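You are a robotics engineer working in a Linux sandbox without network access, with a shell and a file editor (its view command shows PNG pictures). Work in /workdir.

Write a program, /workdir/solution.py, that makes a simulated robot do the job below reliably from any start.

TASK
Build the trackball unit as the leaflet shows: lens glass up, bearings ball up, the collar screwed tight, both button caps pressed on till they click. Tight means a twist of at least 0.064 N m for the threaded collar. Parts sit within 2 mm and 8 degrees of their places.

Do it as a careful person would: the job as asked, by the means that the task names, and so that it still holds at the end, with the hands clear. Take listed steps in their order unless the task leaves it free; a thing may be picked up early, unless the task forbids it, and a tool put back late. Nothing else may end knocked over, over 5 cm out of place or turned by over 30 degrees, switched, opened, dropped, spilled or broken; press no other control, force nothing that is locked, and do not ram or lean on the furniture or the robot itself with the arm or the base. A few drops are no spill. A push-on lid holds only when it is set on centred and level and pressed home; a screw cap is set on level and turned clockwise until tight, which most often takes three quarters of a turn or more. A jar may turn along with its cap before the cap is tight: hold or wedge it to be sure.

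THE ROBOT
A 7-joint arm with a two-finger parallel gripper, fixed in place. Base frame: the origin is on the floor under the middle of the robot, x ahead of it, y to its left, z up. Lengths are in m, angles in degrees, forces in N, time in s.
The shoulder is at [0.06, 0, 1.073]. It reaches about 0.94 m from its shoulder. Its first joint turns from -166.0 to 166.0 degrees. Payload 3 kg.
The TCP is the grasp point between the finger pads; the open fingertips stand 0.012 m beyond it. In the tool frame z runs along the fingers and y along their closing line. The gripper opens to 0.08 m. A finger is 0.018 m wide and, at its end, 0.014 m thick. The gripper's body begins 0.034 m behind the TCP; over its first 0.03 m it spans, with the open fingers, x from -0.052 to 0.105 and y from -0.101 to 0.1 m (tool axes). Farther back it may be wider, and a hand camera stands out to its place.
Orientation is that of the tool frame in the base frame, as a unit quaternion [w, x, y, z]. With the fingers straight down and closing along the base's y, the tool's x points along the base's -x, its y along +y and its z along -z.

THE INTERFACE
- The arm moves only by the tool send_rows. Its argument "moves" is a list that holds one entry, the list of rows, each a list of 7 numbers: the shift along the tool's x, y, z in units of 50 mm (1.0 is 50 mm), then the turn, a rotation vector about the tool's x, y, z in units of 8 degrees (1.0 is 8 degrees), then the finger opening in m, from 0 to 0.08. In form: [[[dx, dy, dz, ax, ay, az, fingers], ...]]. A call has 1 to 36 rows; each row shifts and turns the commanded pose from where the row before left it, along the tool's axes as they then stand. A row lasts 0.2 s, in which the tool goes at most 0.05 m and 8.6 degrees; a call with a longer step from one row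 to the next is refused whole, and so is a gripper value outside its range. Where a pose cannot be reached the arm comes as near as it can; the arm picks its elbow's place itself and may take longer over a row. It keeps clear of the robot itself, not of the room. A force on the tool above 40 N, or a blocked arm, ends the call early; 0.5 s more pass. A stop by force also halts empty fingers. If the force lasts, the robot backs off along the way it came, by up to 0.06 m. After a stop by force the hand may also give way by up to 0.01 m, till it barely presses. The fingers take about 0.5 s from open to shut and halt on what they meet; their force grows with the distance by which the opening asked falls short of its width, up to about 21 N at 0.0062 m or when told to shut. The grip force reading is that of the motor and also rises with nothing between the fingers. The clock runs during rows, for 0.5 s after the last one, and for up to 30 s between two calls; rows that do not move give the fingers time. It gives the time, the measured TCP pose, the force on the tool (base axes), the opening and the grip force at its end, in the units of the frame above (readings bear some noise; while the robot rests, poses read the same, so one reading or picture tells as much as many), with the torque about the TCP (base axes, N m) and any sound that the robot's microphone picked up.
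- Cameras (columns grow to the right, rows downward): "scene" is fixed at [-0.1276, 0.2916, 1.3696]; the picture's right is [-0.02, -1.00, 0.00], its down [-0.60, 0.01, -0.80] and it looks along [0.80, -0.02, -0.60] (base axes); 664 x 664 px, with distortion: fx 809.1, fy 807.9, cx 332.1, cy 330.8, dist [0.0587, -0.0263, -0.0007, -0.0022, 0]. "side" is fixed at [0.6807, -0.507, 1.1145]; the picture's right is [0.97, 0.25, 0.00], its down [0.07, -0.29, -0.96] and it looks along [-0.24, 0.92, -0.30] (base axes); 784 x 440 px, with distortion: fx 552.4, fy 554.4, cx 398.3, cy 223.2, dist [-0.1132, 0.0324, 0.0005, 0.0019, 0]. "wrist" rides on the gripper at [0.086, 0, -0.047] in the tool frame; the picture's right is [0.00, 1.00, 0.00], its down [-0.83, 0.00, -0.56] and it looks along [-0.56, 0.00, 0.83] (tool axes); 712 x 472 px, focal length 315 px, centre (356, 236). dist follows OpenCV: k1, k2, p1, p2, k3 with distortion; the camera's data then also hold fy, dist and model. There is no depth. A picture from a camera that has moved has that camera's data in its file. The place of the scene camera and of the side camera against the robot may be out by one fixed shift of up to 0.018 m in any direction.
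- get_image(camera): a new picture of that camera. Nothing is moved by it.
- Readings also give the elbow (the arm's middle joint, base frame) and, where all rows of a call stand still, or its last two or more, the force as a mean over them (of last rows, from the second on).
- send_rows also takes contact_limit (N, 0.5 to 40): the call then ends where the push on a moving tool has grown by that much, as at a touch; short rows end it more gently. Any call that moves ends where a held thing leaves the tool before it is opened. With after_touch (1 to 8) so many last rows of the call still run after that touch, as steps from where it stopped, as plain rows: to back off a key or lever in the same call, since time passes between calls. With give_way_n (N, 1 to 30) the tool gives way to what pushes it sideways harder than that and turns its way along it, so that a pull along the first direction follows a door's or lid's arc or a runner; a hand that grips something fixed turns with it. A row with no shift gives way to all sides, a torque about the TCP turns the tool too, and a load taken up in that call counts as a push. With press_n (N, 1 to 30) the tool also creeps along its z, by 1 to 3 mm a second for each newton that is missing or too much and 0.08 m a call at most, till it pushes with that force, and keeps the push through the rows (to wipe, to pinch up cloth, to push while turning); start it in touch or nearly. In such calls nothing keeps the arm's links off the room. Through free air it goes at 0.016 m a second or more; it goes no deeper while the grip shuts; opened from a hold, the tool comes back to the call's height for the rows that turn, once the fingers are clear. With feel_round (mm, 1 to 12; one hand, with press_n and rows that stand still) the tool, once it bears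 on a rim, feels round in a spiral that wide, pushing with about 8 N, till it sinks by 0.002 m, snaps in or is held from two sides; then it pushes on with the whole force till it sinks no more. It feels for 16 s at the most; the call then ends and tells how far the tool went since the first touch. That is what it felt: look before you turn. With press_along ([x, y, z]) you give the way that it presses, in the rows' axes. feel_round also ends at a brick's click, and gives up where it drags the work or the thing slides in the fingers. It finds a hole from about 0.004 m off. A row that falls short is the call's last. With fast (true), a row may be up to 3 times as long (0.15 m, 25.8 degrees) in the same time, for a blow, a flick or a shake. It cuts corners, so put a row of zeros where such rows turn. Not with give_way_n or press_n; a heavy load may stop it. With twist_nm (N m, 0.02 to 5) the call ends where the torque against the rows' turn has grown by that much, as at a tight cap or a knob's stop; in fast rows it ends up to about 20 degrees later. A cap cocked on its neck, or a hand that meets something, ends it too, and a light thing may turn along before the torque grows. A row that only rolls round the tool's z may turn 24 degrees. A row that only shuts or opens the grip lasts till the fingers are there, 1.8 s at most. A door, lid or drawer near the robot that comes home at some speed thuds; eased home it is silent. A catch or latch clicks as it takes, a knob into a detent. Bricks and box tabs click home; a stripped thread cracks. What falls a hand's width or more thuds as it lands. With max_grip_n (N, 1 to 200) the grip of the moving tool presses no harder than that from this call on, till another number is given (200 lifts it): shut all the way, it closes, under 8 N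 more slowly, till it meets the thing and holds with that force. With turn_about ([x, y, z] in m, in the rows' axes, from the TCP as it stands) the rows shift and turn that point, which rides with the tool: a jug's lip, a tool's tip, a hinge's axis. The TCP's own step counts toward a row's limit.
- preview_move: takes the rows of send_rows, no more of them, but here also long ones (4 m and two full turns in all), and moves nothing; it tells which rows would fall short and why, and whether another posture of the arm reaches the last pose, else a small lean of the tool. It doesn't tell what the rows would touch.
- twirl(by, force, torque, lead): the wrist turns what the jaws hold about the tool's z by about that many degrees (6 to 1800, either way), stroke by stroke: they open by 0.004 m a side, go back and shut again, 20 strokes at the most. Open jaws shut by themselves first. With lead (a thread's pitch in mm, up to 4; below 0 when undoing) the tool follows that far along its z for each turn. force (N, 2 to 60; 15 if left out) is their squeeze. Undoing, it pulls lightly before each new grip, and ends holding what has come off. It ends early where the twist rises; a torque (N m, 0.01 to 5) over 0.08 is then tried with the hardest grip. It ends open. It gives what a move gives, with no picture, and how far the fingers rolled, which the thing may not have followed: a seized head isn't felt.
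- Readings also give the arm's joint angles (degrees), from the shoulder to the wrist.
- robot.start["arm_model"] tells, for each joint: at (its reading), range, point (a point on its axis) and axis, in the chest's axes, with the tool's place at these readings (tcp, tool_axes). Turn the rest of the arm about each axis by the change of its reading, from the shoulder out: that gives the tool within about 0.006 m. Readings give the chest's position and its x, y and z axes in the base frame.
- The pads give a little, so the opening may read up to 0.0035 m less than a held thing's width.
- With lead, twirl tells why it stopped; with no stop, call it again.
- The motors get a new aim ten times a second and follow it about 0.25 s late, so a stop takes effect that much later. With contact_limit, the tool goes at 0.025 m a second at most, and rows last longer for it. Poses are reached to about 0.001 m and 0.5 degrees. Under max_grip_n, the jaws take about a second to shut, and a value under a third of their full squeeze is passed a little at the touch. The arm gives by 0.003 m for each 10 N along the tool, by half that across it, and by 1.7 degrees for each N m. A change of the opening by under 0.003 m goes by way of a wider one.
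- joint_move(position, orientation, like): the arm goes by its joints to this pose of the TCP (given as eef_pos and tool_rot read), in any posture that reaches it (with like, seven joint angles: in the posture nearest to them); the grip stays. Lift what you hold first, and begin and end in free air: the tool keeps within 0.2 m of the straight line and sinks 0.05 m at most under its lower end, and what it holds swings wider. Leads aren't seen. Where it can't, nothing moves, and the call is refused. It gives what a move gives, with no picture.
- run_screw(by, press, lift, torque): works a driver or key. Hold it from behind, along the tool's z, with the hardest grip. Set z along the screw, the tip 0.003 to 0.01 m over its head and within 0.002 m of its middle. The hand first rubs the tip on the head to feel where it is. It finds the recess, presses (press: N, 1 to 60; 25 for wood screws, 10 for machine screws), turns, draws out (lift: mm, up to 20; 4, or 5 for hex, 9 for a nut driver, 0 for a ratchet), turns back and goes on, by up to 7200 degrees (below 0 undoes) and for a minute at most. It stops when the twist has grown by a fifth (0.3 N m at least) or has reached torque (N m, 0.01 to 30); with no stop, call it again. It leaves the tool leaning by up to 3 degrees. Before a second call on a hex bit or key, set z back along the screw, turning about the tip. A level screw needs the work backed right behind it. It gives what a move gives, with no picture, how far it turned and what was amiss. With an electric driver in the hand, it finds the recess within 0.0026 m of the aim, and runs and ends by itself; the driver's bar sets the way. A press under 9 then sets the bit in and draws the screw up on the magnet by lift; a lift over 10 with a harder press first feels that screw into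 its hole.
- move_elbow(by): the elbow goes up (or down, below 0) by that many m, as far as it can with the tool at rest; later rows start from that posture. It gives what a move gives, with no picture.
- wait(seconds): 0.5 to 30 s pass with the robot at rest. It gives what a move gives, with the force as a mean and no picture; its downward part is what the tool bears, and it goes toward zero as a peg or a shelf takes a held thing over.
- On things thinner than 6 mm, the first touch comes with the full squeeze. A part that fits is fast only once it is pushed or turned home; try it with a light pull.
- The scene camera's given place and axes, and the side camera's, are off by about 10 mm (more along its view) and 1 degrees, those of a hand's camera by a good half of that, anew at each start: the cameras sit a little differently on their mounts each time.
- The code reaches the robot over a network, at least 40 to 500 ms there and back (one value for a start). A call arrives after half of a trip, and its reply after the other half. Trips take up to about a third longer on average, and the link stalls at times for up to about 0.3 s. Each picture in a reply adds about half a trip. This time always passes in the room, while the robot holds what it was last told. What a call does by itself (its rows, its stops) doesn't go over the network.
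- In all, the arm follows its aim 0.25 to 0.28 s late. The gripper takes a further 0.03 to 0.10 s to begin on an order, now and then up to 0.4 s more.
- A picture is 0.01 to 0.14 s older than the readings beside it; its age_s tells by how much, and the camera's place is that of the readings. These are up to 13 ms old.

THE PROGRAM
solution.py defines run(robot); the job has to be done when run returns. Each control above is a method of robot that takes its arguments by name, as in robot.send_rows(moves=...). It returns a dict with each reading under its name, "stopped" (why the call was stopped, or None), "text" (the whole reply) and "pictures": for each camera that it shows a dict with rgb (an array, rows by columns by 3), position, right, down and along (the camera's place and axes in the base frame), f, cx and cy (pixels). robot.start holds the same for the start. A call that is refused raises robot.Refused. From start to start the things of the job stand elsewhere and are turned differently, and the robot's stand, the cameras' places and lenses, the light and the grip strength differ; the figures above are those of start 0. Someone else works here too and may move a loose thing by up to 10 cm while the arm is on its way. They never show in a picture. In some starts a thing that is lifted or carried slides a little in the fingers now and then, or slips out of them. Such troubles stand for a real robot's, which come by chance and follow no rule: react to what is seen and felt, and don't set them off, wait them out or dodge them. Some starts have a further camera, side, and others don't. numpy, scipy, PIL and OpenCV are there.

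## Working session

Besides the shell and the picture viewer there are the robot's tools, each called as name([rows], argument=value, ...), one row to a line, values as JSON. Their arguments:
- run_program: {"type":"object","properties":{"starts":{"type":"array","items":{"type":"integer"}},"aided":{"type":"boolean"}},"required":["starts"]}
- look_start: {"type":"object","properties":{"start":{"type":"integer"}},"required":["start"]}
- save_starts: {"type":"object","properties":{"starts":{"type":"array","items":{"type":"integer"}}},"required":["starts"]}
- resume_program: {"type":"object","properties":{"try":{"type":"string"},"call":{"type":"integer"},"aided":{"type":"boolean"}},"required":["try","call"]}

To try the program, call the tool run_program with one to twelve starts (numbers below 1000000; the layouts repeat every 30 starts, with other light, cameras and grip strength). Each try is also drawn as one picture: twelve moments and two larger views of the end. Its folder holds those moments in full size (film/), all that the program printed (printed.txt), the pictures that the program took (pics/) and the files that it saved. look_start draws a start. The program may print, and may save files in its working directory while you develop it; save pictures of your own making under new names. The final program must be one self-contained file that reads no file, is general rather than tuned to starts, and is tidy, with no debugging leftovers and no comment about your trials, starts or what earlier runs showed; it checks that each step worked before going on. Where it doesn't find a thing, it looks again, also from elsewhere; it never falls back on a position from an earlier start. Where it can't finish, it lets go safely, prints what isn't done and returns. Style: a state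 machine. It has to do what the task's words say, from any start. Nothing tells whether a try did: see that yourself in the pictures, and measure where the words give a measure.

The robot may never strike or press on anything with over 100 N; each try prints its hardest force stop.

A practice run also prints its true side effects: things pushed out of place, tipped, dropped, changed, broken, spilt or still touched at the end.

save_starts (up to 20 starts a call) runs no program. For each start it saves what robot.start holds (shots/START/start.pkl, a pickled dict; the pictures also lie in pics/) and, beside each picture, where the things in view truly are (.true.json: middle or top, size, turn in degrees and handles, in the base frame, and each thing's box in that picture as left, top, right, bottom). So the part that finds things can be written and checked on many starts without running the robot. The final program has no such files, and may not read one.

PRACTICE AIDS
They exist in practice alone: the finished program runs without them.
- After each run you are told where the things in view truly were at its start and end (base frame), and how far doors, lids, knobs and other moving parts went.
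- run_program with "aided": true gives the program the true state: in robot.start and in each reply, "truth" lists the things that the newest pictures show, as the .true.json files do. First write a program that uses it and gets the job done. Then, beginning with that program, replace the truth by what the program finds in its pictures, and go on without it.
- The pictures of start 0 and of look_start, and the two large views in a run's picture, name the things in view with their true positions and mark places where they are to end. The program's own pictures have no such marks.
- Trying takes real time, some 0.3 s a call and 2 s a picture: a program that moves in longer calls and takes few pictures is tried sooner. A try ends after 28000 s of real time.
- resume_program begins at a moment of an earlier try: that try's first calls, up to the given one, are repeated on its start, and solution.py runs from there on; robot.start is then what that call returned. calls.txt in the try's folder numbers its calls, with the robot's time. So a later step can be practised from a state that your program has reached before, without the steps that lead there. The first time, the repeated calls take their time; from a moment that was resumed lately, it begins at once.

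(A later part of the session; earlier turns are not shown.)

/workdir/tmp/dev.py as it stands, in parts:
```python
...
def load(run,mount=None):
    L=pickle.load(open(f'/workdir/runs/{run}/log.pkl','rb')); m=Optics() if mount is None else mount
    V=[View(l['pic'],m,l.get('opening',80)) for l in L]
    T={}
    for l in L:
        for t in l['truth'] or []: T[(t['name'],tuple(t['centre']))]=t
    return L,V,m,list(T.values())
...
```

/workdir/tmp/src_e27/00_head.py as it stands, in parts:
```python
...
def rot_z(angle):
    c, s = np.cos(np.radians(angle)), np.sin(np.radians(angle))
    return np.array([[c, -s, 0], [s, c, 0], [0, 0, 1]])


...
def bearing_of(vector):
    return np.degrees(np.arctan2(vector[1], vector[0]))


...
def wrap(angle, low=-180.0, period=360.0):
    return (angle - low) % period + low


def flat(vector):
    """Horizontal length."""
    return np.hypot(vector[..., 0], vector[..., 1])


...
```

```bash
cd /workdir && python3 tmp/drops.py 037 && cat > tmp/chk.py <<'EOF'
# chk.py RUN: true state of the parts on the foot, from the last pictures that show them
exec(open('/workdir/tmp/dev.py').read())
for d in sorted(glob.glob(f'/workdir/runs/{sys.argv[1]}*')):
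    L=pickle.load(open(d+'/log.pkl','rb'))['pics']; last={}
    for l in L:
        T=l['truth'] or []; F=[t for t in T if t['name']=='weighted foot']
        if not F: continue
        c=np.array(F[0]['centre'])*1000; R=rot_z(F[0]['turn'] if 'turn' in F[0] else F[0]['yaw'])
        for t in T:
            p=(np.array(t['centre'])*1000-c)@R
            if 'bearing unit' in t['name'] or 'lens' in t['name']:
                if flat(p)<25: last[t['name'][:4]+str(int(wrap(bearing_of(p),0)//60) if 'unit' in t['name'] else '')]=(l['call'],round(float(flat(p)),1),round(p[2]+c[2]),t['tilt'])
    print(d[14:],last)
EOF
python3 - <<'EOF'
import pickle
L=pickle.load(open('/workdir/runs/037_start133/log.pkl','rb'))['pics']
print(L[-1]['truth'][0])
EOF
```

```text
037_start122 378 DONE
    bearing4 136+49 fp!RxfpirOK  145 bearing is not where it was
    white cap9 350+27 fpirxOK  
037_start123 329 DONE
037_start124 351 DONE
    orange cap8 260+30 fpirxOK  
    white cap9 290+60 fpi[slip]RxsxfpirOK  @305 [-191, -152, 6] tilt 0 
037_start125 354 DONE
    bearing3 126+39 fp!RxfpirOK  134 bearing is not where it was
037_start126 380 DONE
    bearing4 148+66 fpfpfpirOK  
    orange cap8 325+30 fpirxOK  
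037_start127 410 DONE
    board0 0+91 Wfpi[slip]RxsxfpirOK  @38 [-58, -237, 15] tilt 0 
037_start128 399 DONE
    lens2 98+44 fp[slip]RxfpirOK  @110 [163, -138, 7] tilt 0 
    white cap9 354+44 fpi[slip]RxfpirOK  @366 [-85, 172, 6] tilt 0 
037_start129 388 DONE
    collar7 210+132 fpi[slip]RxsxfpfpfpitrOK  @221 [-252, 175, 25] tilt 180 
037_start130 364 DONE
    white cap9 332+31 fpirxOK  
037_start131 315 DONE
    white cap9 285+29 fpirxOK  
037_start132 421 DONE
    board0 0+87 W!Rx!RWfpirOK  29 foot is not where it was|36 foot is not where it was
    orange cap8 332+46 fpfpirxOK  
037_start133 376 DONE
    carrier1 53+50 fpi[slip]RxfpirOK  @65 [201, 31, 7] tilt 0 
    white cap9 344+31 fpirxOK  
{'name': 'weighted foot', 'centre': [0.335, 0.53, 0.757], 'size': [0.128, 0.076, 0.035], 'yaw': -44.0, 'tilt': 0, 'foot_top_z': [0.74, 0.775]}
```

```bash
cd /workdir && python3 tmp/chk.py 037; grep -h "release.*cap.*seen\|examine_foot.*cap.*seen" runs/037*/dev.log | cut -c1-100
```

```text
037_start122 {'lens': (377, 1.0, 775, 0), 'ball1': (377, 13.0, 782, 0), 'ball3': (377, 13.6, 782, 0), 'ball5': (377, 13.3, 782, 0)}
037_start123 {'lens': (328, 1.0, 775, 0), 'ball1': (328, 12.7, 782, 0), 'ball3': (328, 14.6, 782, 0), 'ball5': (328, 13.2, 782, 1)}
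037_start124 {'lens': (350, 1.0, 775, 0), 'ball1': (350, 13.0, 782, 1), 'ball3': (350, 14.1, 782, 2), 'ball5': (350, 13.0, 782, 2)}
037_start125 {'lens': (353, 1.4, 775, 0), 'ball1': (353, 13.9, 782, 1), 'ball3': (353, 12.4, 782, 0), 'ball5': (353, 13.5, 782, 0)}
037_start126 {'lens': (379, 1.4, 775, 0), 'ball1': (379, 13.0, 782, 5), 'ball3': (379, 14.3, 782, 0), 'ball5': (379, 14.2, 782, 6)}
037_start127 {'lens': (409, 0.0, 775, 0), 'ball1': (409, 13.0, 782, 2), 'ball3': (409, 13.0, 782, 1), 'ball5': (409, 13.6, 782, 2)}
037_start128 {'lens': (398, 1.0, 775, 0), 'ball1': (398, 14.1, 782, 0), 'ball3': (398, 13.6, 782, 0), 'ball5': (398, 12.8, 782, 0)}
037_start129 {'lens': (387, 1.0, 775, 0), 'ball1': (387, 12.8, 782, 0), 'ball3': (387, 13.0, 782, 0), 'ball5': (387, 14.3, 782, 1)}
037_start130 {'lens': (363, 1.0, 775, 0), 'ball1': (363, 13.9, 782, 2), 'ball3': (363, 13.3, 782, 2), 'ball5': (363, 14.1, 782, 4)}
037_start131 {'lens': (314, 1.0, 775, 0), 'ball1': (314, 13.2, 782, 0), 'ball3': (314, 13.0, 782, 0), 'ball5': (314, 13.6, 782, 0)}
037_start132 {'lens': (420, 0.0, 775, 0), 'ball1': (420, 14.0, 782, 2), 'ball3': (420, 13.4, 782, 4), 'ball5': (420, 13.0, 782, 1)}
037_start133 {'lens': (375, 0.0, 775, 0), 'ball1': (375, 13.5, 782, 1), 'ball3': (375, 13.6, 782, 0), 'ball5': (375, 13.6, 782, 1)}
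350 release:orange cap8 seen [0.01, 0.03, -0.26] 2.75 0.13 0.91
371 release:white cap9 seen [0.0, 0.0, 0.0] 0.00 0.00 0.00
377 examine_foot:white cap9 seen [0.14, -0.04, -0.01] 2.34 -0.23 0.75
304 release:orange cap8 seen [-0.03, 0.1, -0.33] 2.49 0.53 0.88
328 release:white cap9 seen [1.23, -0.18, 0.7] 1.61 0.39 0.70
284 release:orange cap8 seen [0.0, 0.0, 0.0] 0.00 0.00 0.00
290 examine_foot:orange cap8 seen [0.04, 0.04, -0.29] 0.97 0.01 0.92
313 examine_foot:white cap9 seen [-0.04, 0.35, 8.66] 2.20 -0.66 0.21
350 release:white cap9 seen [-0.13, -0.02, -0.08] 1.49 -0.05 0.75
333 release:orange cap8 seen [0.16, -0.08, -0.02] 1.87 -0.39 0.91
353 release:white cap9 seen [-0.54, -0.05, 0.32] 2.97 -0.14 0.87
349 release:orange cap8 seen [0.0, 0.0, 0.0] 0.00 0.00 0.00
355 examine_foot:orange cap8 seen [0.09, -0.1, -0.68] 0.64 -0.19 0.85
379 release:white cap9 seen [0.11, 0.1, -0.38] 1.08 0.42 0.77
384 release:orange cap8 seen [-0.11, 0.0, -0.38] 2.96 0.30 0.89
409 release:white cap9 seen [-0.08, -0.03, -0.14] 1.89 -0.25 0.78
354 release:orange cap8 seen [0.03, 0.01, -0.15] 2.25 -0.52 0.92
398 release:white cap9 seen [-0.16, -0.02, -0.01] 1.47 0.00 0.81
367 release:orange cap8 seen [-0.17, 0.11, -0.66] 2.07 0.12 0.95
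387 release:white cap9 seen [-0.49, 0.0, -0.04] 3.52 0.37 0.80
332 release:orange cap8 seen [0.17, -0.03, -0.08] 3.29 0.50 0.90
357 release:white cap9 seen [0.0, 0.0, 0.0] 0.00 0.00 0.00
363 examine_foot:white cap9 seen [0.12, 0.09, -0.1] 2.00 -0.21 0.81
285 release:orange cap8 seen [-0.08, -0.15, -0.22] 3.00 0.54 0.88
308 release:white cap9 seen [0.0, 0.0, 0.0] 0.00 0.00 0.00
314 examine_foot:white cap9 seen [0.23, 0.07, -0.14] 2.95 -0.52 0.78
372 release:orange cap8 seen [0.0, 0.0, 0.0] 0.00 0.00 0.00
378 examine_foot:orange cap8 seen [-0.21, -0.16, -0.05] 2.27 0.05 0.77
420 release:white cap9 seen [-0.27, 0.04, 0.03] 2.46 -0.29 0.76
344 release:orange cap8 seen [0.09, 0.03, -0.17] 3.61 1.30 0.93
369 release:white cap9 seen [0.0, 0.0, 0.0] 0.00 0.00 0.00
375 examine_foot:white cap9 seen [0.14, 0.01, 0.07] 1.67 -0.00 0.80
```

run_program(starts=[134,135,136,138,139,140,141,142,143,144,145,146], aided=true)

```text
start 134: the program ran to its end; ended at 804 s after 406 calls; force stops 0; side effects: none; picture: runs/038_start134/film.png
truly, at the start (base frame, m): weighted foot middle [0.842, -0.176, 0.757], turned 167.0 degrees; blue sensor board middle [0.842, 0.134, 0.755], turned -60.0 degrees; bearing carrier middle [0.7, -0.095, 0.747], turned 77.0 degrees; lens barrel middle [0.635, -0.113, 0.747], turned -149.0 degrees; ball bearing unit middle [0.669, -0.22, 0.748], turned -20.0 degrees; ball bearing unit middle [0.765, -0.059, 0.748], turned 64.0 degrees; ball bearing unit middle [0.876, -0.094, 0.748], turned 4.0 degrees; red ball middle [0.679, -0.005, 0.757], turned 12.0 degrees; threaded collar middle [0.725, -0.263, 0.766], turned 11.0 degrees; button cap middle [0.825, -0.329, 0.746], turned -110.0 degrees; button cap middle [0.828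, -0.058, 0.746], turned -64.0 degrees
truly, at the end (base frame, m): weighted foot middle [0.777, -0.168, 0.757], turned 142.0 degrees; blue sensor board middle [0.777, -0.169, 0.766], turned 142.0 degrees; bearing carrier middle [0.777, -0.169, 0.772], turned 142.0 degrees; lens barrel middle [0.777, -0.168, 0.775], turned -154.0 degrees; ball bearing unit middle [0.791, -0.17, 0.782], turned 157.0 degrees; ball bearing unit middle [0.769, -0.179, 0.782], turned 63.0 degrees; ball bearing unit middle [0.772, -0.156, 0.782], turned -48.0 degrees; red ball middle [0.777, -0.168, 0.801], turned 10.0 degrees; threaded collar middle [0.777, -0.168, 0.782], turned 3.0 degrees; button cap middle [0.814, -0.197, 0.763], turned -38.0 degrees; button cap middle [0.74, -0.14, 0.763], turned -38.0 degrees; leaflet middle [1.029, -0.129, 0.873], turned -90.0 degrees; small parts tray middle [0.822, 0.089, 0.746], turned -80.0 degrees
pick: the bearing is not where it was
The trackball unit is built.

start 135: the program ran to its end; ended at 763 s after 346 calls; force stops 0; side effects: none; picture: runs/038_start135/film.png
truly, at the start (base frame, m): weighted foot middle [0.575, 0.423, 0.757], turned 123.0 degrees; blue sensor board middle [0.455, 0.66, 0.755], turned -27.0 degrees; bearing carrier middle [0.6, 0.219, 0.747], turned 125.0 degrees; lens barrel middle [0.531, 0.288, 0.747], turned -12.0 degrees; ball bearing unit middle [0.644, 0.275, 0.748], turned 40.0 degrees; ball bearing unit middle [0.687, 0.433, 0.748], turned -75.0 degrees; ball bearing unit middle [0.538, 0.526, 0.745], turned -136.0 degrees; red ball middle [0.497, 0.356, 0.757], turned -174.0 degrees; threaded collar middle [0.736, 0.257, 0.766], turned -149.0 degrees; button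 cap middle [0.773, 0.193, 0.746], turned 85.0 degrees; button cap middle [0.701, 0.369, 0.746], turned 26.0 degrees; small parts tray middle [0.462, 0.612, 0.746], turned -47.0 degrees
truly, at the end (base frame, m): weighted foot middle [0.575, 0.423, 0.757], turned 123.0 degrees; blue sensor board middle [0.574, 0.423, 0.766], turned 123.0 degrees; bearing carrier middle [0.574, 0.423, 0.772], turned 123.0 degrees; lens barrel middle [0.574, 0.423, 0.775], turned -9.0 degrees; ball bearing unit middle [0.563, 0.416, 0.782], turned 44.0 degrees; ball bearing unit middle [0.586, 0.417, 0.782], turned -102.0 degrees; ball bearing unit middle [0.574, 0.436, 0.782], turned -101.0 degrees; red ball middle [0.574, 0.423, 0.802], turned -171.0 degrees; threaded collar middle [0.575, 0.423, 0.782], turned -146.0 degrees; button cap middle [0.6, 0.384, 0.763], turned 122.0 degrees; button cap middle [0.549, 0.463, 0.763], turned -57.0 degrees; leaflet middle [0.792, 0.586, 0.873], turned -46.0 degrees; small parts tray middle [0.462, 0.612, 0.746], turned -47.0 degrees
The trackball unit is built.

start 136: the program ran to its end; ended at 857 s after 440 calls; force stops 0; side effects: none; picture: runs/038_start136/film.png
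truly, at the start (base frame, m): weighted foot middle [0.568, 0.519, 0.757], turned -148.0 degrees; blue sensor board middle [0.351, 0.723, 0.755], turned -22.0 degrees; bearing carrier middle [0.823, 0.421, 0.747], turned -90.0 degrees; lens barrel middle [0.302, 0.594, 0.747], turned -153.0 degrees; ball bearing unit middle [0.446, 0.469, 0.748], turned 123.0 degrees; ball bearing unit middle [0.548, 0.361, 0.748], turned -137.0 degrees; ball bearing unit middle [0.464, 0.588, 0.748], turned -173.0 degrees; red ball middle [0.323, 0.816, 0.757], turned -114.0 degrees; threaded collar middle [0.578, 0.313, 0.766], turned -125.0 degrees; button cap middle [0.714, 0.311, 0.746], turned -164.0 degrees; button cap middle [0.386, 0.452, 0.746], turned 62.0 degrees
truly, at the end (base frame, m): weighted foot middle [0.567, 0.519, 0.757], turned -162.0 degrees; blue sensor board middle [0.567, 0.519, 0.766], turned -162.0 degrees; bearing carrier middle [0.567, 0.519, 0.772], turned -162.0 degrees; lens barrel middle [0.567, 0.519, 0.775], turned -168.0 degrees; ball bearing unit middle [0.576, 0.529, 0.782], turned 109.0 degrees; ball bearing unit middle [0.554, 0.522, 0.782], turned -90.0 degrees; ball bearing unit middle [0.571, 0.507, 0.782], turned 175.0 degrees; red ball middle [0.567, 0.519, 0.802], turned 124.0 degrees; threaded collar middle [0.567, 0.519, 0.782], turned -143.0 degrees; button cap middle [0.612, 0.534, 0.763], turned -163.0 degrees; button cap middle [0.523, 0.505, 0.763], turned 18.0 degrees; leaflet middle [0.647, 0.724, 0.873], turned -48.0 degrees; small parts tray middle [0.361, 0.675, 0.746], turned -42.0 degrees
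The trackball unit is built.

start 138: the program ran to its end; ended at 708 s after 378 calls; force stops 0; side effects: none; picture: runs/038_start138/film.png
truly, at the start (base frame, m): weighted foot middle [0.605, 0.473, 0.757], turned -110.0 degrees; blue sensor board middle [0.388, 0.699, 0.755], turned -25.0 degrees; bearing carrier middle [0.842, 0.372, 0.747], turned -13.0 degrees; lens barrel middle [0.594, 0.592, 0.747], turned 64.0 degrees; ball bearing unit middle [0.323, 0.514, 0.748], turned -110.0 degrees; ball bearing unit middle [0.37, 0.799, 0.748], turned 147.0 degrees; ball bearing unit middle [0.431, 0.461, 0.748], turned 44.0 degrees; red ball middle [0.285, 0.741, 0.757], turned 150.0 degrees; threaded collar middle [0.626, 0.312, 0.766], turned 137.0 degrees; button cap middle [0.51, 0.381, 0.746], turned 76.0 degrees; button cap middle [0.685, 0.267, 0.746], turned -155.0 degrees
truly, at the end (base frame, m): weighted foot middle [0.605, 0.473, 0.757], turned -110.0 degrees; blue sensor board middle [0.606, 0.473, 0.766], turned -110.0 degrees; bearing carrier middle [0.605, 0.472, 0.772], turned -109.0 degrees; lens barrel middle [0.605, 0.473, 0.775], turned 65.0 degrees; ball bearing unit middle [0.603, 0.485, 0.782], turned -109.0 degrees; ball bearing unit middle [0.595, 0.464, 0.782], turned 69.0 degrees; ball bearing unit middle [0.618, 0.468, 0.782], turned 42.0 degrees; red ball middle [0.605, 0.472, 0.802], turned 150.0 degrees; threaded collar middle [0.605, 0.473, 0.782], turned 146.0 degrees; button cap middle [0.622, 0.517, 0.763], turned 70.0 degrees; button cap middle [0.589, 0.429, 0.763], turned -110.0 degrees; leaflet middle [0.71, 0.681, 0.873], turned -45.0 degrees; small parts tray middle [0.396, 0.651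, 0.746], turned -45.0 degrees
pick: the bearing is not where it was
The trackball unit is built.

start 139: the program ran to its end; ended at 761 s after 324 calls; force stops 0; side effects: none; picture: runs/038_start139/film.png
truly, at the start (base frame, m): weighted foot middle [0.599, 0.374, 0.757], turned 122.0 degrees; blue sensor board middle [0.294, 0.625, 0.755], turned -17.0 degrees; bearing carrier middle [0.545, 0.22, 0.747], turned 175.0 degrees; lens barrel middle [0.443, 0.502, 0.747], turned -29.0 degrees; ball bearing unit middle [0.392, 0.398, 0.748], turned -15.0 degrees; ball bearing unit middle [0.21, 0.653, 0.748], turned 166.0 degrees; ball bearing unit middle [0.31, 0.384, 0.748], turned 115.0 degrees; red ball middle [0.51, 0.491, 0.757], turned 175.0 degrees; threaded collar middle [0.682, 0.213, 0.766], turned 25.0 degrees; button cap middle [0.495, 0.358, 0.746], turned 74.0 degrees; button cap middle [0.444, 0.432, 0.746], turned 13.0 degrees; small parts tray middle [0.31, 0.579, 0.746], turned -37.0 degrees
truly, at the end (base frame, m): weighted foot middle [0.599, 0.375, 0.757], turned 120.0 degrees; blue sensor board middle [0.599, 0.375, 0.766], turned 120.0 degrees; bearing carrier middle [0.598, 0.374, 0.772], turned 120.0 degrees; lens barrel middle [0.599, 0.374, 0.775], turned -30.0 degrees; ball bearing unit middle [0.587, 0.368, 0.782], turned -17.0 degrees; ball bearing unit middle [0.598, 0.388, 0.782], turned 166.0 degrees; ball bearing unit middle [0.61, 0.368, 0.782], turned 117.0 degrees; red ball middle [0.598, 0.374, 0.802], turned 170.0 degrees; threaded collar middle [0.599, 0.375, 0.782], turned 25.0 degrees; button cap middle [0.622, 0.334, 0.763], turned 120.0 degrees; button cap middle [0.575, 0.415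, 0.763], turned -60.0 degrees; leaflet middle [0.639, 0.611, 0.873], turned -45.0 degrees; small parts tray middle [0.31, 0.579, 0.746], turned -37.0 degrees
The trackball unit is built.

start 140: the program ran to its end; ended at 684 s after 335 calls; force stops 0; side effects: none; picture: runs/038_start140/film.png
truly, at the start (base frame, m): weighted foot middle [0.661, 0.334, 0.757], turned 130.0 degrees; blue sensor board middle [0.402, 0.526, 0.755], turned -26.0 degrees; bearing carrier middle [0.814, 0.236, 0.747], turned 111.0 degrees; lens barrel middle [0.489, 0.365, 0.747], turned 55.0 degrees; ball bearing unit middle [0.597, 0.289, 0.748], turned -66.0 degrees; ball bearing unit middle [0.632, 0.244, 0.748], turned -106.0 degrees; ball bearing unit middle [0.568, 0.181, 0.748], turned -99.0 degrees; red ball middle [0.514, 0.319, 0.757], turned -83.0 degrees; threaded collar middle [0.693, 0.19, 0.766], turned -102.0 degrees; button cap middle [0.734, 0.391, 0.746], turned -98.0 degrees; button cap middle [0.798, 0.101, 0.746], turned -77.0 degrees; small parts tray middle [0.41, 0.478, 0.746], turned -46.0 degrees
truly, at the end (base frame, m): weighted foot middle [0.658, 0.336, 0.757], turned 131.0 degrees; blue sensor board middle [0.659, 0.336, 0.766], turned 131.0 degrees; bearing carrier middle [0.658, 0.336, 0.772], turned 131.0 degrees; lens barrel middle [0.659, 0.336, 0.775], turned 60.0 degrees; ball bearing unit middle [0.648, 0.327, 0.782], turned -41.0 degrees; ball bearing unit middle [0.671, 0.331, 0.782], turned -48.0 degrees; ball bearing unit middle [0.656, 0.349, 0.782], turned -129.0 degrees; red ball middle [0.658, 0.336, 0.802], turned -78.0 degrees; threaded collar middle [0.658, 0.336, 0.782], turned -97.0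 degrees; button cap middle [0.689, 0.3, 0.763], turned -49.0 degrees; button cap middle [0.628, 0.371, 0.763], turned -50.0 degrees; leaflet middle [0.713, 0.605, 0.873], turned -45.0 degrees; small parts tray middle [0.41, 0.478, 0.746], turned -46.0 degrees
insert: stopped in row 14: the held thing left the tool; the commanded pose is now the measured one
The trackball unit is built.

start 141: the program ran to its end; ended at 812 s after 391 calls; force stops 1, the hardest at 40 N; side effects: none; picture: runs/038_start141/film.png
truly, at the start (base frame, m): weighted foot middle [0.543, 0.494, 0.757], turned 46.0 degrees; blue sensor board middle [0.406, 0.629, 0.755], turned -24.0 degrees; bearing carrier middle [0.542, 0.257, 0.747], turned 8.0 degrees; lens barrel middle [0.488, 0.415, 0.747], turned -25.0 degrees; ball bearing unit middle [0.321, 0.48, 0.748], turned -67.0 degrees; ball bearing unit middle [0.269, 0.691, 0.748], turned -47.0 degrees; ball bearing unit middle [0.31, 0.523, 0.748], turned 61.0 degrees; red ball middle [0.378, 0.418, 0.757], turned 36.0 degrees; threaded collar middle [0.445, 0.374, 0.766], turned -159.0 degrees; button cap middle [0.763, 0.174, 0.746], turned -126.0 degrees; button cap middle [0.638, 0.39, 0.746], turned -80.0 degrees
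truly, at the end (base frame, m): weighted foot middle [0.543, 0.494, 0.757], turned 46.0 degrees; blue sensor board middle [0.543, 0.494, 0.766], turned 44.0 degrees; bearing carrier middle [0.543, 0.494, 0.772], turned 44.0 degrees; lens barrel middle [0.543, 0.494, 0.775], turned -20.0 degrees; ball bearing unit middle [0.534, 0.504, 0.782], turned -77.0 degrees; ball bearing unit middle [0.556, 0.498, 0.782], turned -51.0 degrees; ball bearing unit middle [0.54, 0.481, 0.782], turned 56.0 degrees; red ball middle [0.543, 0.494, 0.801], turned 82.0 degrees; threaded collar middle [0.543, 0.494, 0.782], turned -163.0 degrees; button cap middle [0.51, 0.461, 0.763], turned -135.0 degrees; button cap middle [0.576, 0.528, 0.763], turned -135.0 degrees; small parts tray middle [0.416, 0.582, 0.746], turned -44.0 degrees; leaflet middle [0.652, 0.652, 0.873], turned -44.0 degrees
insert: stopped in row 16: the held thing left the tool; the commanded pose is now the measured one
The trackball unit is built.

start 142: the program ran to its end; ended at 807 s after 395 calls; force stops 0; side effects: none; picture: runs/038_start142/film.png
truly, at the start (base frame, m): weighted foot middle [0.429, 0.411, 0.757], turned 149.0 degrees; blue sensor board middle [0.308, 0.617, 0.755], turned -23.0 degrees; bearing carrier middle [0.476, 0.262, 0.747], turned 43.0 degrees; lens barrel middle [0.196, 0.654, 0.747], turned 1.0 degrees; ball bearing unit middle [0.354, 0.707, 0.748], turned -15.0 degrees; ball bearing unit middle [0.278, 0.447, 0.748], turned 171.0 degrees; ball bearing unit middle [0.225, 0.632, 0.745], turned 29.0 degrees; red ball middle [0.396, 0.577, 0.761], turned -74.0 degrees; threaded collar middle [0.641, 0.091, 0.766], turned 179.0 degrees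; button cap middle [0.735, 0.22, 0.746], turned 155.0 degrees; button cap middle [0.551, 0.294, 0.746], turned 25.0 degrees; small parts tray middle [0.318, 0.569, 0.746], turned -43.0 degrees; leaflet middle [0.62, 0.605, 0.873], turned -45.0 degrees
truly, at the end (base frame, m): weighted foot middle [0.429, 0.409, 0.757], turned 148.0 degrees; blue sensor board middle [0.429, 0.409, 0.766], turned 148.0 degrees; bearing carrier middle [0.429, 0.409, 0.772], turned 148.0 degrees; lens barrel middle [0.429, 0.409, 0.775], turned 25.0 degrees; ball bearing unit middle [0.443, 0.409, 0.782], turned 117.0 degrees; ball bearing unit middle [0.422, 0.398, 0.782], turned 166.0 degrees; ball bearing unit middle [0.423, 0.421, 0.782], turned 137.0 degrees; red ball middle [0.429, 0.409, 0.801], turned -71.0 degrees; threaded collar middle [0.429, 0.409, 0.782], turned 176.0 degrees; button cap middle [0.469, 0.384, 0.764], turned 148.0 degrees; button cap middle [0.39, 0.434, 0.763], turned -33.0 degrees; small parts tray middle [0.318, 0.569, 0.746], turned -43.0 degrees; leaflet middle [0.62, 0.605, 0.873], turned -45.0 degrees
pick: the collar is not where it was
The trackball unit is built.

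start 143: the program ran to its end; ended at 788 s after 378 calls; force stops 0; side effects: none; picture: runs/038_start143/film.png
truly, at the start (base frame, m): weighted foot middle [0.438, 0.431, 0.757], turned -75.0 degrees; blue sensor board middle [0.352, 0.663, 0.755], turned -25.0 degrees; bearing carrier middle [0.547, 0.376, 0.747], turned 143.0 degrees; lens barrel middle [0.306, 0.479, 0.747], turned -137.0 degrees; ball bearing unit middle [0.574, 0.519, 0.748], turned -73.0 degrees; ball bearing unit middle [0.218, 0.594, 0.748], turned 2.0 degrees; ball bearing unit middle [0.472, 0.318, 0.748], turned -1.0 degrees; red ball middle [0.654, 0.399, 0.757], turned 37.0 degrees; threaded collar middle [0.602, 0.3, 0.766], turned -118.0 degrees; button cap middle [0.528, 0.486, 0.746], turned 119.0 degrees; button cap middle [0.588, 0.209, 0.746], turned 137.0 degrees; small parts tray middle [0.361, 0.615, 0.746], turned -45.0 degrees
truly, at the end (base frame, m): weighted foot middle [0.438, 0.432, 0.757], turned -100.0 degrees; blue sensor board middle [0.437, 0.432, 0.766], turned -101.0 degrees; bearing carrier middle [0.437, 0.432, 0.772], turned -101.0 degrees; lens barrel middle [0.437, 0.432, 0.775], turned -171.0 degrees; ball bearing unit middle [0.433, 0.445, 0.782], turned -179.0 degrees; ball bearing unit middle [0.429, 0.422, 0.782], turned -27.0 degrees; ball bearing unit middle [0.45, 0.429, 0.782], turned -65.0 degrees; red ball middle [0.437, 0.432, 0.801], turned 36.0 degrees; threaded collar middle [0.438, 0.432, 0.782], turned -149.0 degrees; button cap middle [0.446, 0.478, 0.763], turned 80.0 degrees; button cap middle [0.429, 0.385, 0.763], turned 80.0 degrees; small parts tray middle [0.361, 0.615, 0.746], turned -45.0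 degrees; leaflet middle [0.681, 0.615, 0.873], turned -47.0 degrees
The trackball unit is built.

start 144: the program ran to its end; ended at 774 s after 422 calls; force stops 0; side effects: none; picture: runs/038_start144/film.png
truly, at the start (base frame, m): weighted foot middle [0.658, 0.432, 0.757], turned 111.0 degrees; blue sensor board middle [0.438, 0.705, 0.755], turned -30.0 degrees; bearing carrier middle [0.815, 0.374, 0.747], turned -170.0 degrees; lens barrel middle [0.385, 0.451, 0.747], turned -42.0 degrees; ball bearing unit middle [0.274, 0.686, 0.748], turned 116.0 degrees; ball bearing unit middle [0.474, 0.649, 0.752], turned -151.0 degrees; ball bearing unit middle [0.404, 0.514, 0.748], turned -120.0 degrees; red ball middle [0.424, 0.418, 0.757], turned 152.0 degrees; threaded collar middle [0.532, 0.517, 0.766], turned -61.0 degrees; button cap middle [0.689, 0.189, 0.746], turned 108.0 degrees; button cap middle [0.661, 0.259, 0.746], turned 10.0 degrees; small parts tray middle [0.443, 0.656, 0.746], turned -50.0 degrees
truly, at the end (base frame, m): weighted foot middle [0.657, 0.432, 0.757], turned 85.0 degrees; blue sensor board middle [0.658, 0.433, 0.766], turned 85.0 degrees; bearing carrier middle [0.658, 0.433, 0.772], turned 85.0 degrees; lens barrel middle [0.658, 0.433, 0.775], turned -68.0 degrees; ball bearing unit middle [0.666, 0.444, 0.782], turned 96.0 degrees; ball bearing unit middle [0.664, 0.42, 0.782], turned -173.0 degrees; ball bearing unit middle [0.644, 0.434, 0.782], turned -151.0 degrees; red ball middle [0.658, 0.433, 0.801], turned 121.0 degrees; threaded collar middle [0.657, 0.432, 0.782], turned -91.0 degrees; button cap middle [0.653, 0.386, 0.763], turned 85.0 degrees; button cap middle [0.661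, 0.479, 0.763], turned 84.0 degrees; leaflet middle [0.71, 0.681, 0.873], turned -45.0 degrees; small parts tray middle [0.443, 0.656, 0.746], turned -50.0 degrees
The trackball unit is built.

start 145: the program ran to its end; ended at 699 s after 340 calls; force stops 0; side effects: none; picture: runs/038_start145/film.png
truly, at the start (base frame, m): weighted foot middle [0.559, 0.382, 0.757], turned -50.0 degrees; blue sensor board middle [0.34, 0.529, 0.755], turned -34.0 degrees; bearing carrier middle [0.56, 0.228, 0.747], turned -74.0 degrees; lens barrel middle [0.48, 0.517, 0.747], turned 170.0 degrees; ball bearing unit middle [0.468, 0.263, 0.748], turned -179.0 degrees; ball bearing unit middle [0.484, 0.301, 0.748], turned 161.0 degrees; ball bearing unit middle [0.314, 0.632, 0.748], turned -45.0 degrees; red ball middle [0.397, 0.429, 0.761], turned 111.0 degrees; threaded collar middle [0.689, 0.303, 0.766], turned -62.0 degrees; button cap middle [0.395, 0.339, 0.746], turned -9.0 degrees; button cap middle [0.708, 0.101, 0.746], turned -144.0 degrees; small parts tray middle [0.341, 0.48, 0.746], turned -54.0 degrees
truly, at the end (base frame, m): weighted foot middle [0.559, 0.382, 0.757], turned -64.0 degrees; blue sensor board middle [0.558, 0.382, 0.766], turned -65.0 degrees; bearing carrier middle [0.558, 0.383, 0.772], turned -65.0 degrees; lens barrel middle [0.558, 0.382, 0.775], turned 155.0 degrees; ball bearing unit middle [0.547, 0.39, 0.782], turned 167.0 degrees; ball bearing unit middle [0.57, 0.388, 0.782], turned 145.0 degrees; ball bearing unit middle [0.557, 0.369, 0.782], turned -58.0 degrees; red ball middle [0.558, 0.382, 0.802], turned 96.0 degrees; threaded collar middle [0.559, 0.382, 0.782], turned -76.0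 degrees; button cap middle [0.538, 0.425, 0.763], turned -64.0 degrees; button cap middle [0.579, 0.34, 0.763], turned -64.0 degrees; leaflet middle [0.655, 0.567, 0.873], turned -45.0 degrees; small parts tray middle [0.341, 0.48, 0.746], turned -54.0 degrees
The trackball unit is built.

start 146: the program ran to its end; ended at 641 s after 344 calls; force stops 0; side effects: none; picture: runs/038_start146/film.png
truly, at the start (base frame, m): weighted foot middle [0.528, 0.401, 0.757], turned -126.0 degrees; blue sensor board middle [0.387, 0.628, 0.755], turned -25.0 degrees; bearing carrier middle [0.668, 0.362, 0.747], turned 5.0 degrees; lens barrel middle [0.366, 0.742, 0.747], turned 149.0 degrees; ball bearing unit middle [0.239, 0.537, 0.748], turned -87.0 degrees; ball bearing unit middle [0.296, 0.498, 0.748], turned 41.0 degrees; ball bearing unit middle [0.641, 0.453, 0.748], turned 143.0 degrees; red ball middle [0.464, 0.466, 0.757], turned 135.0 degrees; threaded collar middle [0.808, 0.289, 0.766], turned 21.0 degrees; button cap middle [0.409, 0.389, 0.746], turned 137.0 degrees; button cap middle [0.668, 0.256, 0.746], turned -57.0 degrees
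truly, at the end (base frame, m): weighted foot middle [0.527, 0.4, 0.757], turned -126.0 degrees; blue sensor board middle [0.527, 0.4, 0.766], turned -125.0 degrees; bearing carrier middle [0.527, 0.4, 0.772], turned -125.0 degrees; lens barrel middle [0.527, 0.4, 0.775], turned 158.0 degrees; ball bearing unit middle [0.528, 0.413, 0.782], turned -82.0 degrees; ball bearing unit middle [0.515, 0.394, 0.782], turned 44.0 degrees; ball bearing unit middle [0.538, 0.392, 0.782], turned -132.0 degrees; red ball middle [0.527, 0.4, 0.802], turned 174.0 degrees; threaded collar middle [0.527, 0.4, 0.782], turned 13.0 degrees; button cap middle [0.555, 0.438, 0.763], turned -125.0 degrees; button cap middle [0.5, 0.362, 0.763], turned -126.0 degrees; leaflet middle [0.688, 0.597, 0.873], turned -45.0 degrees; small parts tray middle [0.396, 0.58, 0.746], turned -45.0 degrees
The trackball unit is built.
```

```bash
cd /workdir && python3 tmp/drops.py 038 && python3 tmp/chk.py 038 | cut -c1-170; for d in runs/03[678]*; do echo -n "${d:14} "; grep -h "twists\|release:collar7 foot" $d/dev.log | cut -d' ' -f3- | tr '\n' ' ' | cut -c1-260; echo; done
```

```text
038_start134 406 DONE
    bearing4 138+57 fp!RxfpfpirOK  146 bearing is not where it was
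    white cap9 343+62 fpfpirxhxOK  
038_start135 346 DONE
    bearing5 152+68 fpfpfpirOK  
038_start136 440 DONE
    white cap9 409+30 fpirxOK  
038_start138 378 DONE
    bearing4 164+37 fp!RxfpirOK  172 bearing is not where it was
    white cap9 350+27 fpirxOK  
038_start139 324 DONE
038_start140 335 DONE
    carrier1 53+45 fpi[slip]RxfpirOK  @65 [-133, -28, 6] tilt 0 
038_start141 391 DONE
    board0 0+100 Wfpi[slip]RxfpfpirOK  @38 [1, 48, 16] tilt 14 
    orange cap8 339+29 fpirxOK  
038_start142 395 DONE
    collar7 245+94 fp!RxsxfpitrOK  252 collar is not where it was
    white cap9 362+32 fpirxOK  
038_start143 378 DONE
    white cap9 328+49 fpfpirxOK  
038_start144 422 DONE
    orange cap8 368+29 fpirxOK  
038_start145 340 DONE
038_start146 344 DONE
    collar7 217+80 fpfpitrOK  
038_start134 {'lens': (405, 0.0, 775, 0), 'ball1': (405, 13.6, 782, 9), 'ball3': (405, 14.1, 782, 6), 'ball5': (405, 13.0, 782, 11)}
038_start135 {'lens': (345, 1.0, 775, 0), 'ball1': (345, 13.9, 782, 0), 'ball3': (345, 12.5, 782, 0), 'ball5': (345, 13.0, 782, 0)}
038_start136 {'lens': (439, 0.0, 775, 0), 'ball1': (439, 12.6, 782, 0), 'ball3': (439, 13.5, 782, 1), 'ball5': (439, 13.3, 782, 1)}
038_start138 {'lens': (377, 0.0, 775, 0), 'ball1': (377, 13.9, 782, 0), 'ball3': (377, 12.2, 782, 0), 'ball5': (377, 13.5, 782, 1)}
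038_start139 {'lens': (323, 1.0, 775, 0), 'ball1': (323, 13.9, 782, 1), 'ball3': (323, 13.0, 782, 0), 'ball5': (323, 13.0, 782, 0)}
038_start140 {'lens': (334, 1.0, 775, 0), 'ball1': (334, 13.5, 782, 0), 'ball3': (334, 13.9, 782, 1), 'ball5': (334, 13.2, 782, 0)}
038_start141 {'lens': (390, 0.0, 775, 0), 'ball1': (390, 13.5, 782, 1), 'ball3': (390, 13.3, 782, 2), 'ball5': (390, 13.6, 782, 1)}
038_start142 {'lens': (394, 0.0, 775, 0), 'ball1': (394, 13.0, 782, 4), 'ball3': (394, 14.0, 782, 4), 'ball5': (394, 13.4, 782, 3)}
038_start143 {'lens': (377, 1.0, 775, 0), 'ball1': (377, 12.4, 782, 1), 'ball3': (377, 13.9, 782, 6), 'ball5': (377, 13.5, 782, 1)}
038_start144 {'lens': (421, 1.4, 775, 0), 'ball1': (421, 13.2, 782, 4), 'ball3': (421, 13.9, 782, 10), 'ball5': (421, 15.0, 782, 10)}
038_start145 {'lens': (339, 1.0, 775, 0), 'ball1': (339, 12.5, 782, 1), 'ball3': (339, 14.4, 782, 1), 'ball5': (339, 13.2, 782, 1)}
038_start146 {'lens': (343, 0.0, 775, 0), 'ball1': (343, 13.6, 782, 1), 'ball3': (343, 13.0, 782, 0), 'ball5': (343, 13.4, 782, 1)}
120 twists [0.11, 0.06, 0.16, 0.12] foot [-0.04, -0.34, 0.0] 0.15 0.87 

121 twists [0.04, 0.06, 0.08, 0.11, 0.1, 0.09, 0.1, 0.17, 0.25] foot [-0.64, -0.09, 0.0] -0.52 0.77 

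122 twists [0.01, 0.1, 0.11, 0.1, 0.11, 0.11, 0.17] foot [-0.17, -0.12, 0.0] -0.08 0.84 

123 twists [0.1, 0.05, 0.12, 0.11, 0.05, 0.09, 0.12, 0.31] foot [0.11, 0.1, 0.0] -0.10 0.80 

124 twists [0.09, 0.12, 0.09, 0.1, 0.08, 0.1, 0.27] foot [0.62, -0.5, 0.0] -0.24 0.69 

125 twists [0.04, 0.08, 0.1, 0.1, 0.1, 0.09, 0.13, 0.08, 0.16, 0.13] foot [-0.31, 0.23, 0.0] -0.23 0.88 

126 twists [0.1, 0.05, 0.05, 0.1, 0.11, 0.08, 0.09, 0.32] foot [0.41, -0.77, 0.0] -7.93 0.94 

127 twists [0.03, 0.13, 0.08, 0.11, 0.06, 0.1, 0.1, 0.31] foot [-0.04, -0.36, 0.0] -0.90 0.89 

128 twists [0.07, 0.06, 0.09, 0.09, 0.12, 0.08, 0.09, 0.16, 0.28] foot [-0.16, -0.34, 0.0] -0.87 0.85 

129 twists [0.03, 0.05, 0.12, 0.08, 0.12, 0.12, 0.15, 0.04, 0.29] foot [-0.43, 0.65, 0.0] -1.17 0.80 

130 twists [0.07, 0.06, 0.14, 0.08, 0.1, 0.05, 0.07, 0.19, 0.17] foot [0.14, -0.35, 0.0] -0.06 0.81 

131 twists [0.02, 0.09, 0.1, 0.08, 0.1, 0.1, 0.1, 0.32] foot [0.19, 0.43, 0.0] 0.01 0.81 

132 twists [0.07, 0.04, 0.14, 0.07, 0.0, 0.02, 0.01, -0.02, 0.05, 0.08, 0.07, 0.1, 0.07, 0.08, 0.06, 0.0, 0.04, 0.05, -0.06, 0.05, 0.03, 0.15, 0.27] foot [-0.39, -0.31, 0.0] -21.11 0.88 

133 twists [0.05, 0.1, 0.06, 0.11, 0.04, 0.11, 0.11, 0.1, 0.27] foot [0.27, -0.26, 0.0] -0.61 0.91 

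134 twists [0.11, 0.04, 0.08, 0.06, 0.07, 0.06, 0.07, 0.08, 0.28] foot [-0.63, 0.01, 0.0] -1.47 0.92 

135 twists [0.06, 0.1, 0.09, 0.1, 0.1, 0.11, 0.17] foot [-0.13, -0.21, 0.0] -0.00 0.89 

136 twists [0.12, 0.07, 0.09, 0.06, 0.09, 0.09, 0.07, 0.02, 0.06, 0.08, 0.06, 0.05, 0.04, 0.03, 0.02, 0.02, 0.07, 0.2, 0.25] foot [-0.55, -0.13, 0.0] -15.02 0.91 

138 twists [0.09, 0.08, 0.09, 0.09, 0.09, 0.09, 0.14, 0.3] foot [0.66, 0.08, 0.0] -0.20 0.76 

139 twists [0.05, 0.06, 0.07, 0.09, 0.07, 0.13, 0.22] foot [-0.4, 0.52, 0.0] -1.38 0.80 

140 twists [0.11, 0.11, 0.07, 0.1, 0.06, 0.1, 0.07, 0.35] foot [-0.33, -0.15, 0.0] -0.22 0.77 

141 twists [0.08, 0.08, 0.05, 0.1, 0.12, 0.06, 0.1, 0.29] foot [-0.09, -0.26, 0.0] 0.12 0.83 

142 twists [0.1, 0.06, 0.11, 0.09, 0.11, 0.11, 0.12, 0.22] foot [0.32, -0.25, 0.0] -0.10 0.86 

143 twists [0.06, 0.07, 0.11, 0.14, 0.1, 0.11, 0.04, 0.11, 0.1, 0.01, -0.01, 0.04, 0.0, 0.04, 0.06, -0.02, 0.02, 0.04, -0.01, 0.05, 0.06, 0.01, 0.03, 0.13, 0.24] foot [-0.5, 0.34, 0.0] -25.68 0.90 

144 twists [0.12, 0.07, 0.08, 0.04, -0.06, 0.04, 0.08, -0.01, 0.02, -0.02, 0.03, 0.01, 0.09, 0.02, 0.05, 0.08, 0.09, 0.06, -0.04, 0.12, 0.1, 0.12, 0.13, 0.21] foot [0.17, 0.79, 0.0] -27.31 0.88 

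145 twists [0.11, 0.11, 0.03, 0.04, 0.09, 0.07, 0.11, -0.01, 0.08, 0.03, 0.05, 0.0, 0.04, 0.02, 0.08, 0.34] foot [-0.76, 0.6, 0.0] -14.38 0.88 

146 twists [0.1, 0.11, 0.15, 0.06, 0.07, 0.1, 0.11, 0.22] foot [-0.52, -0.33, 0.0] 0.02 0.86 
```

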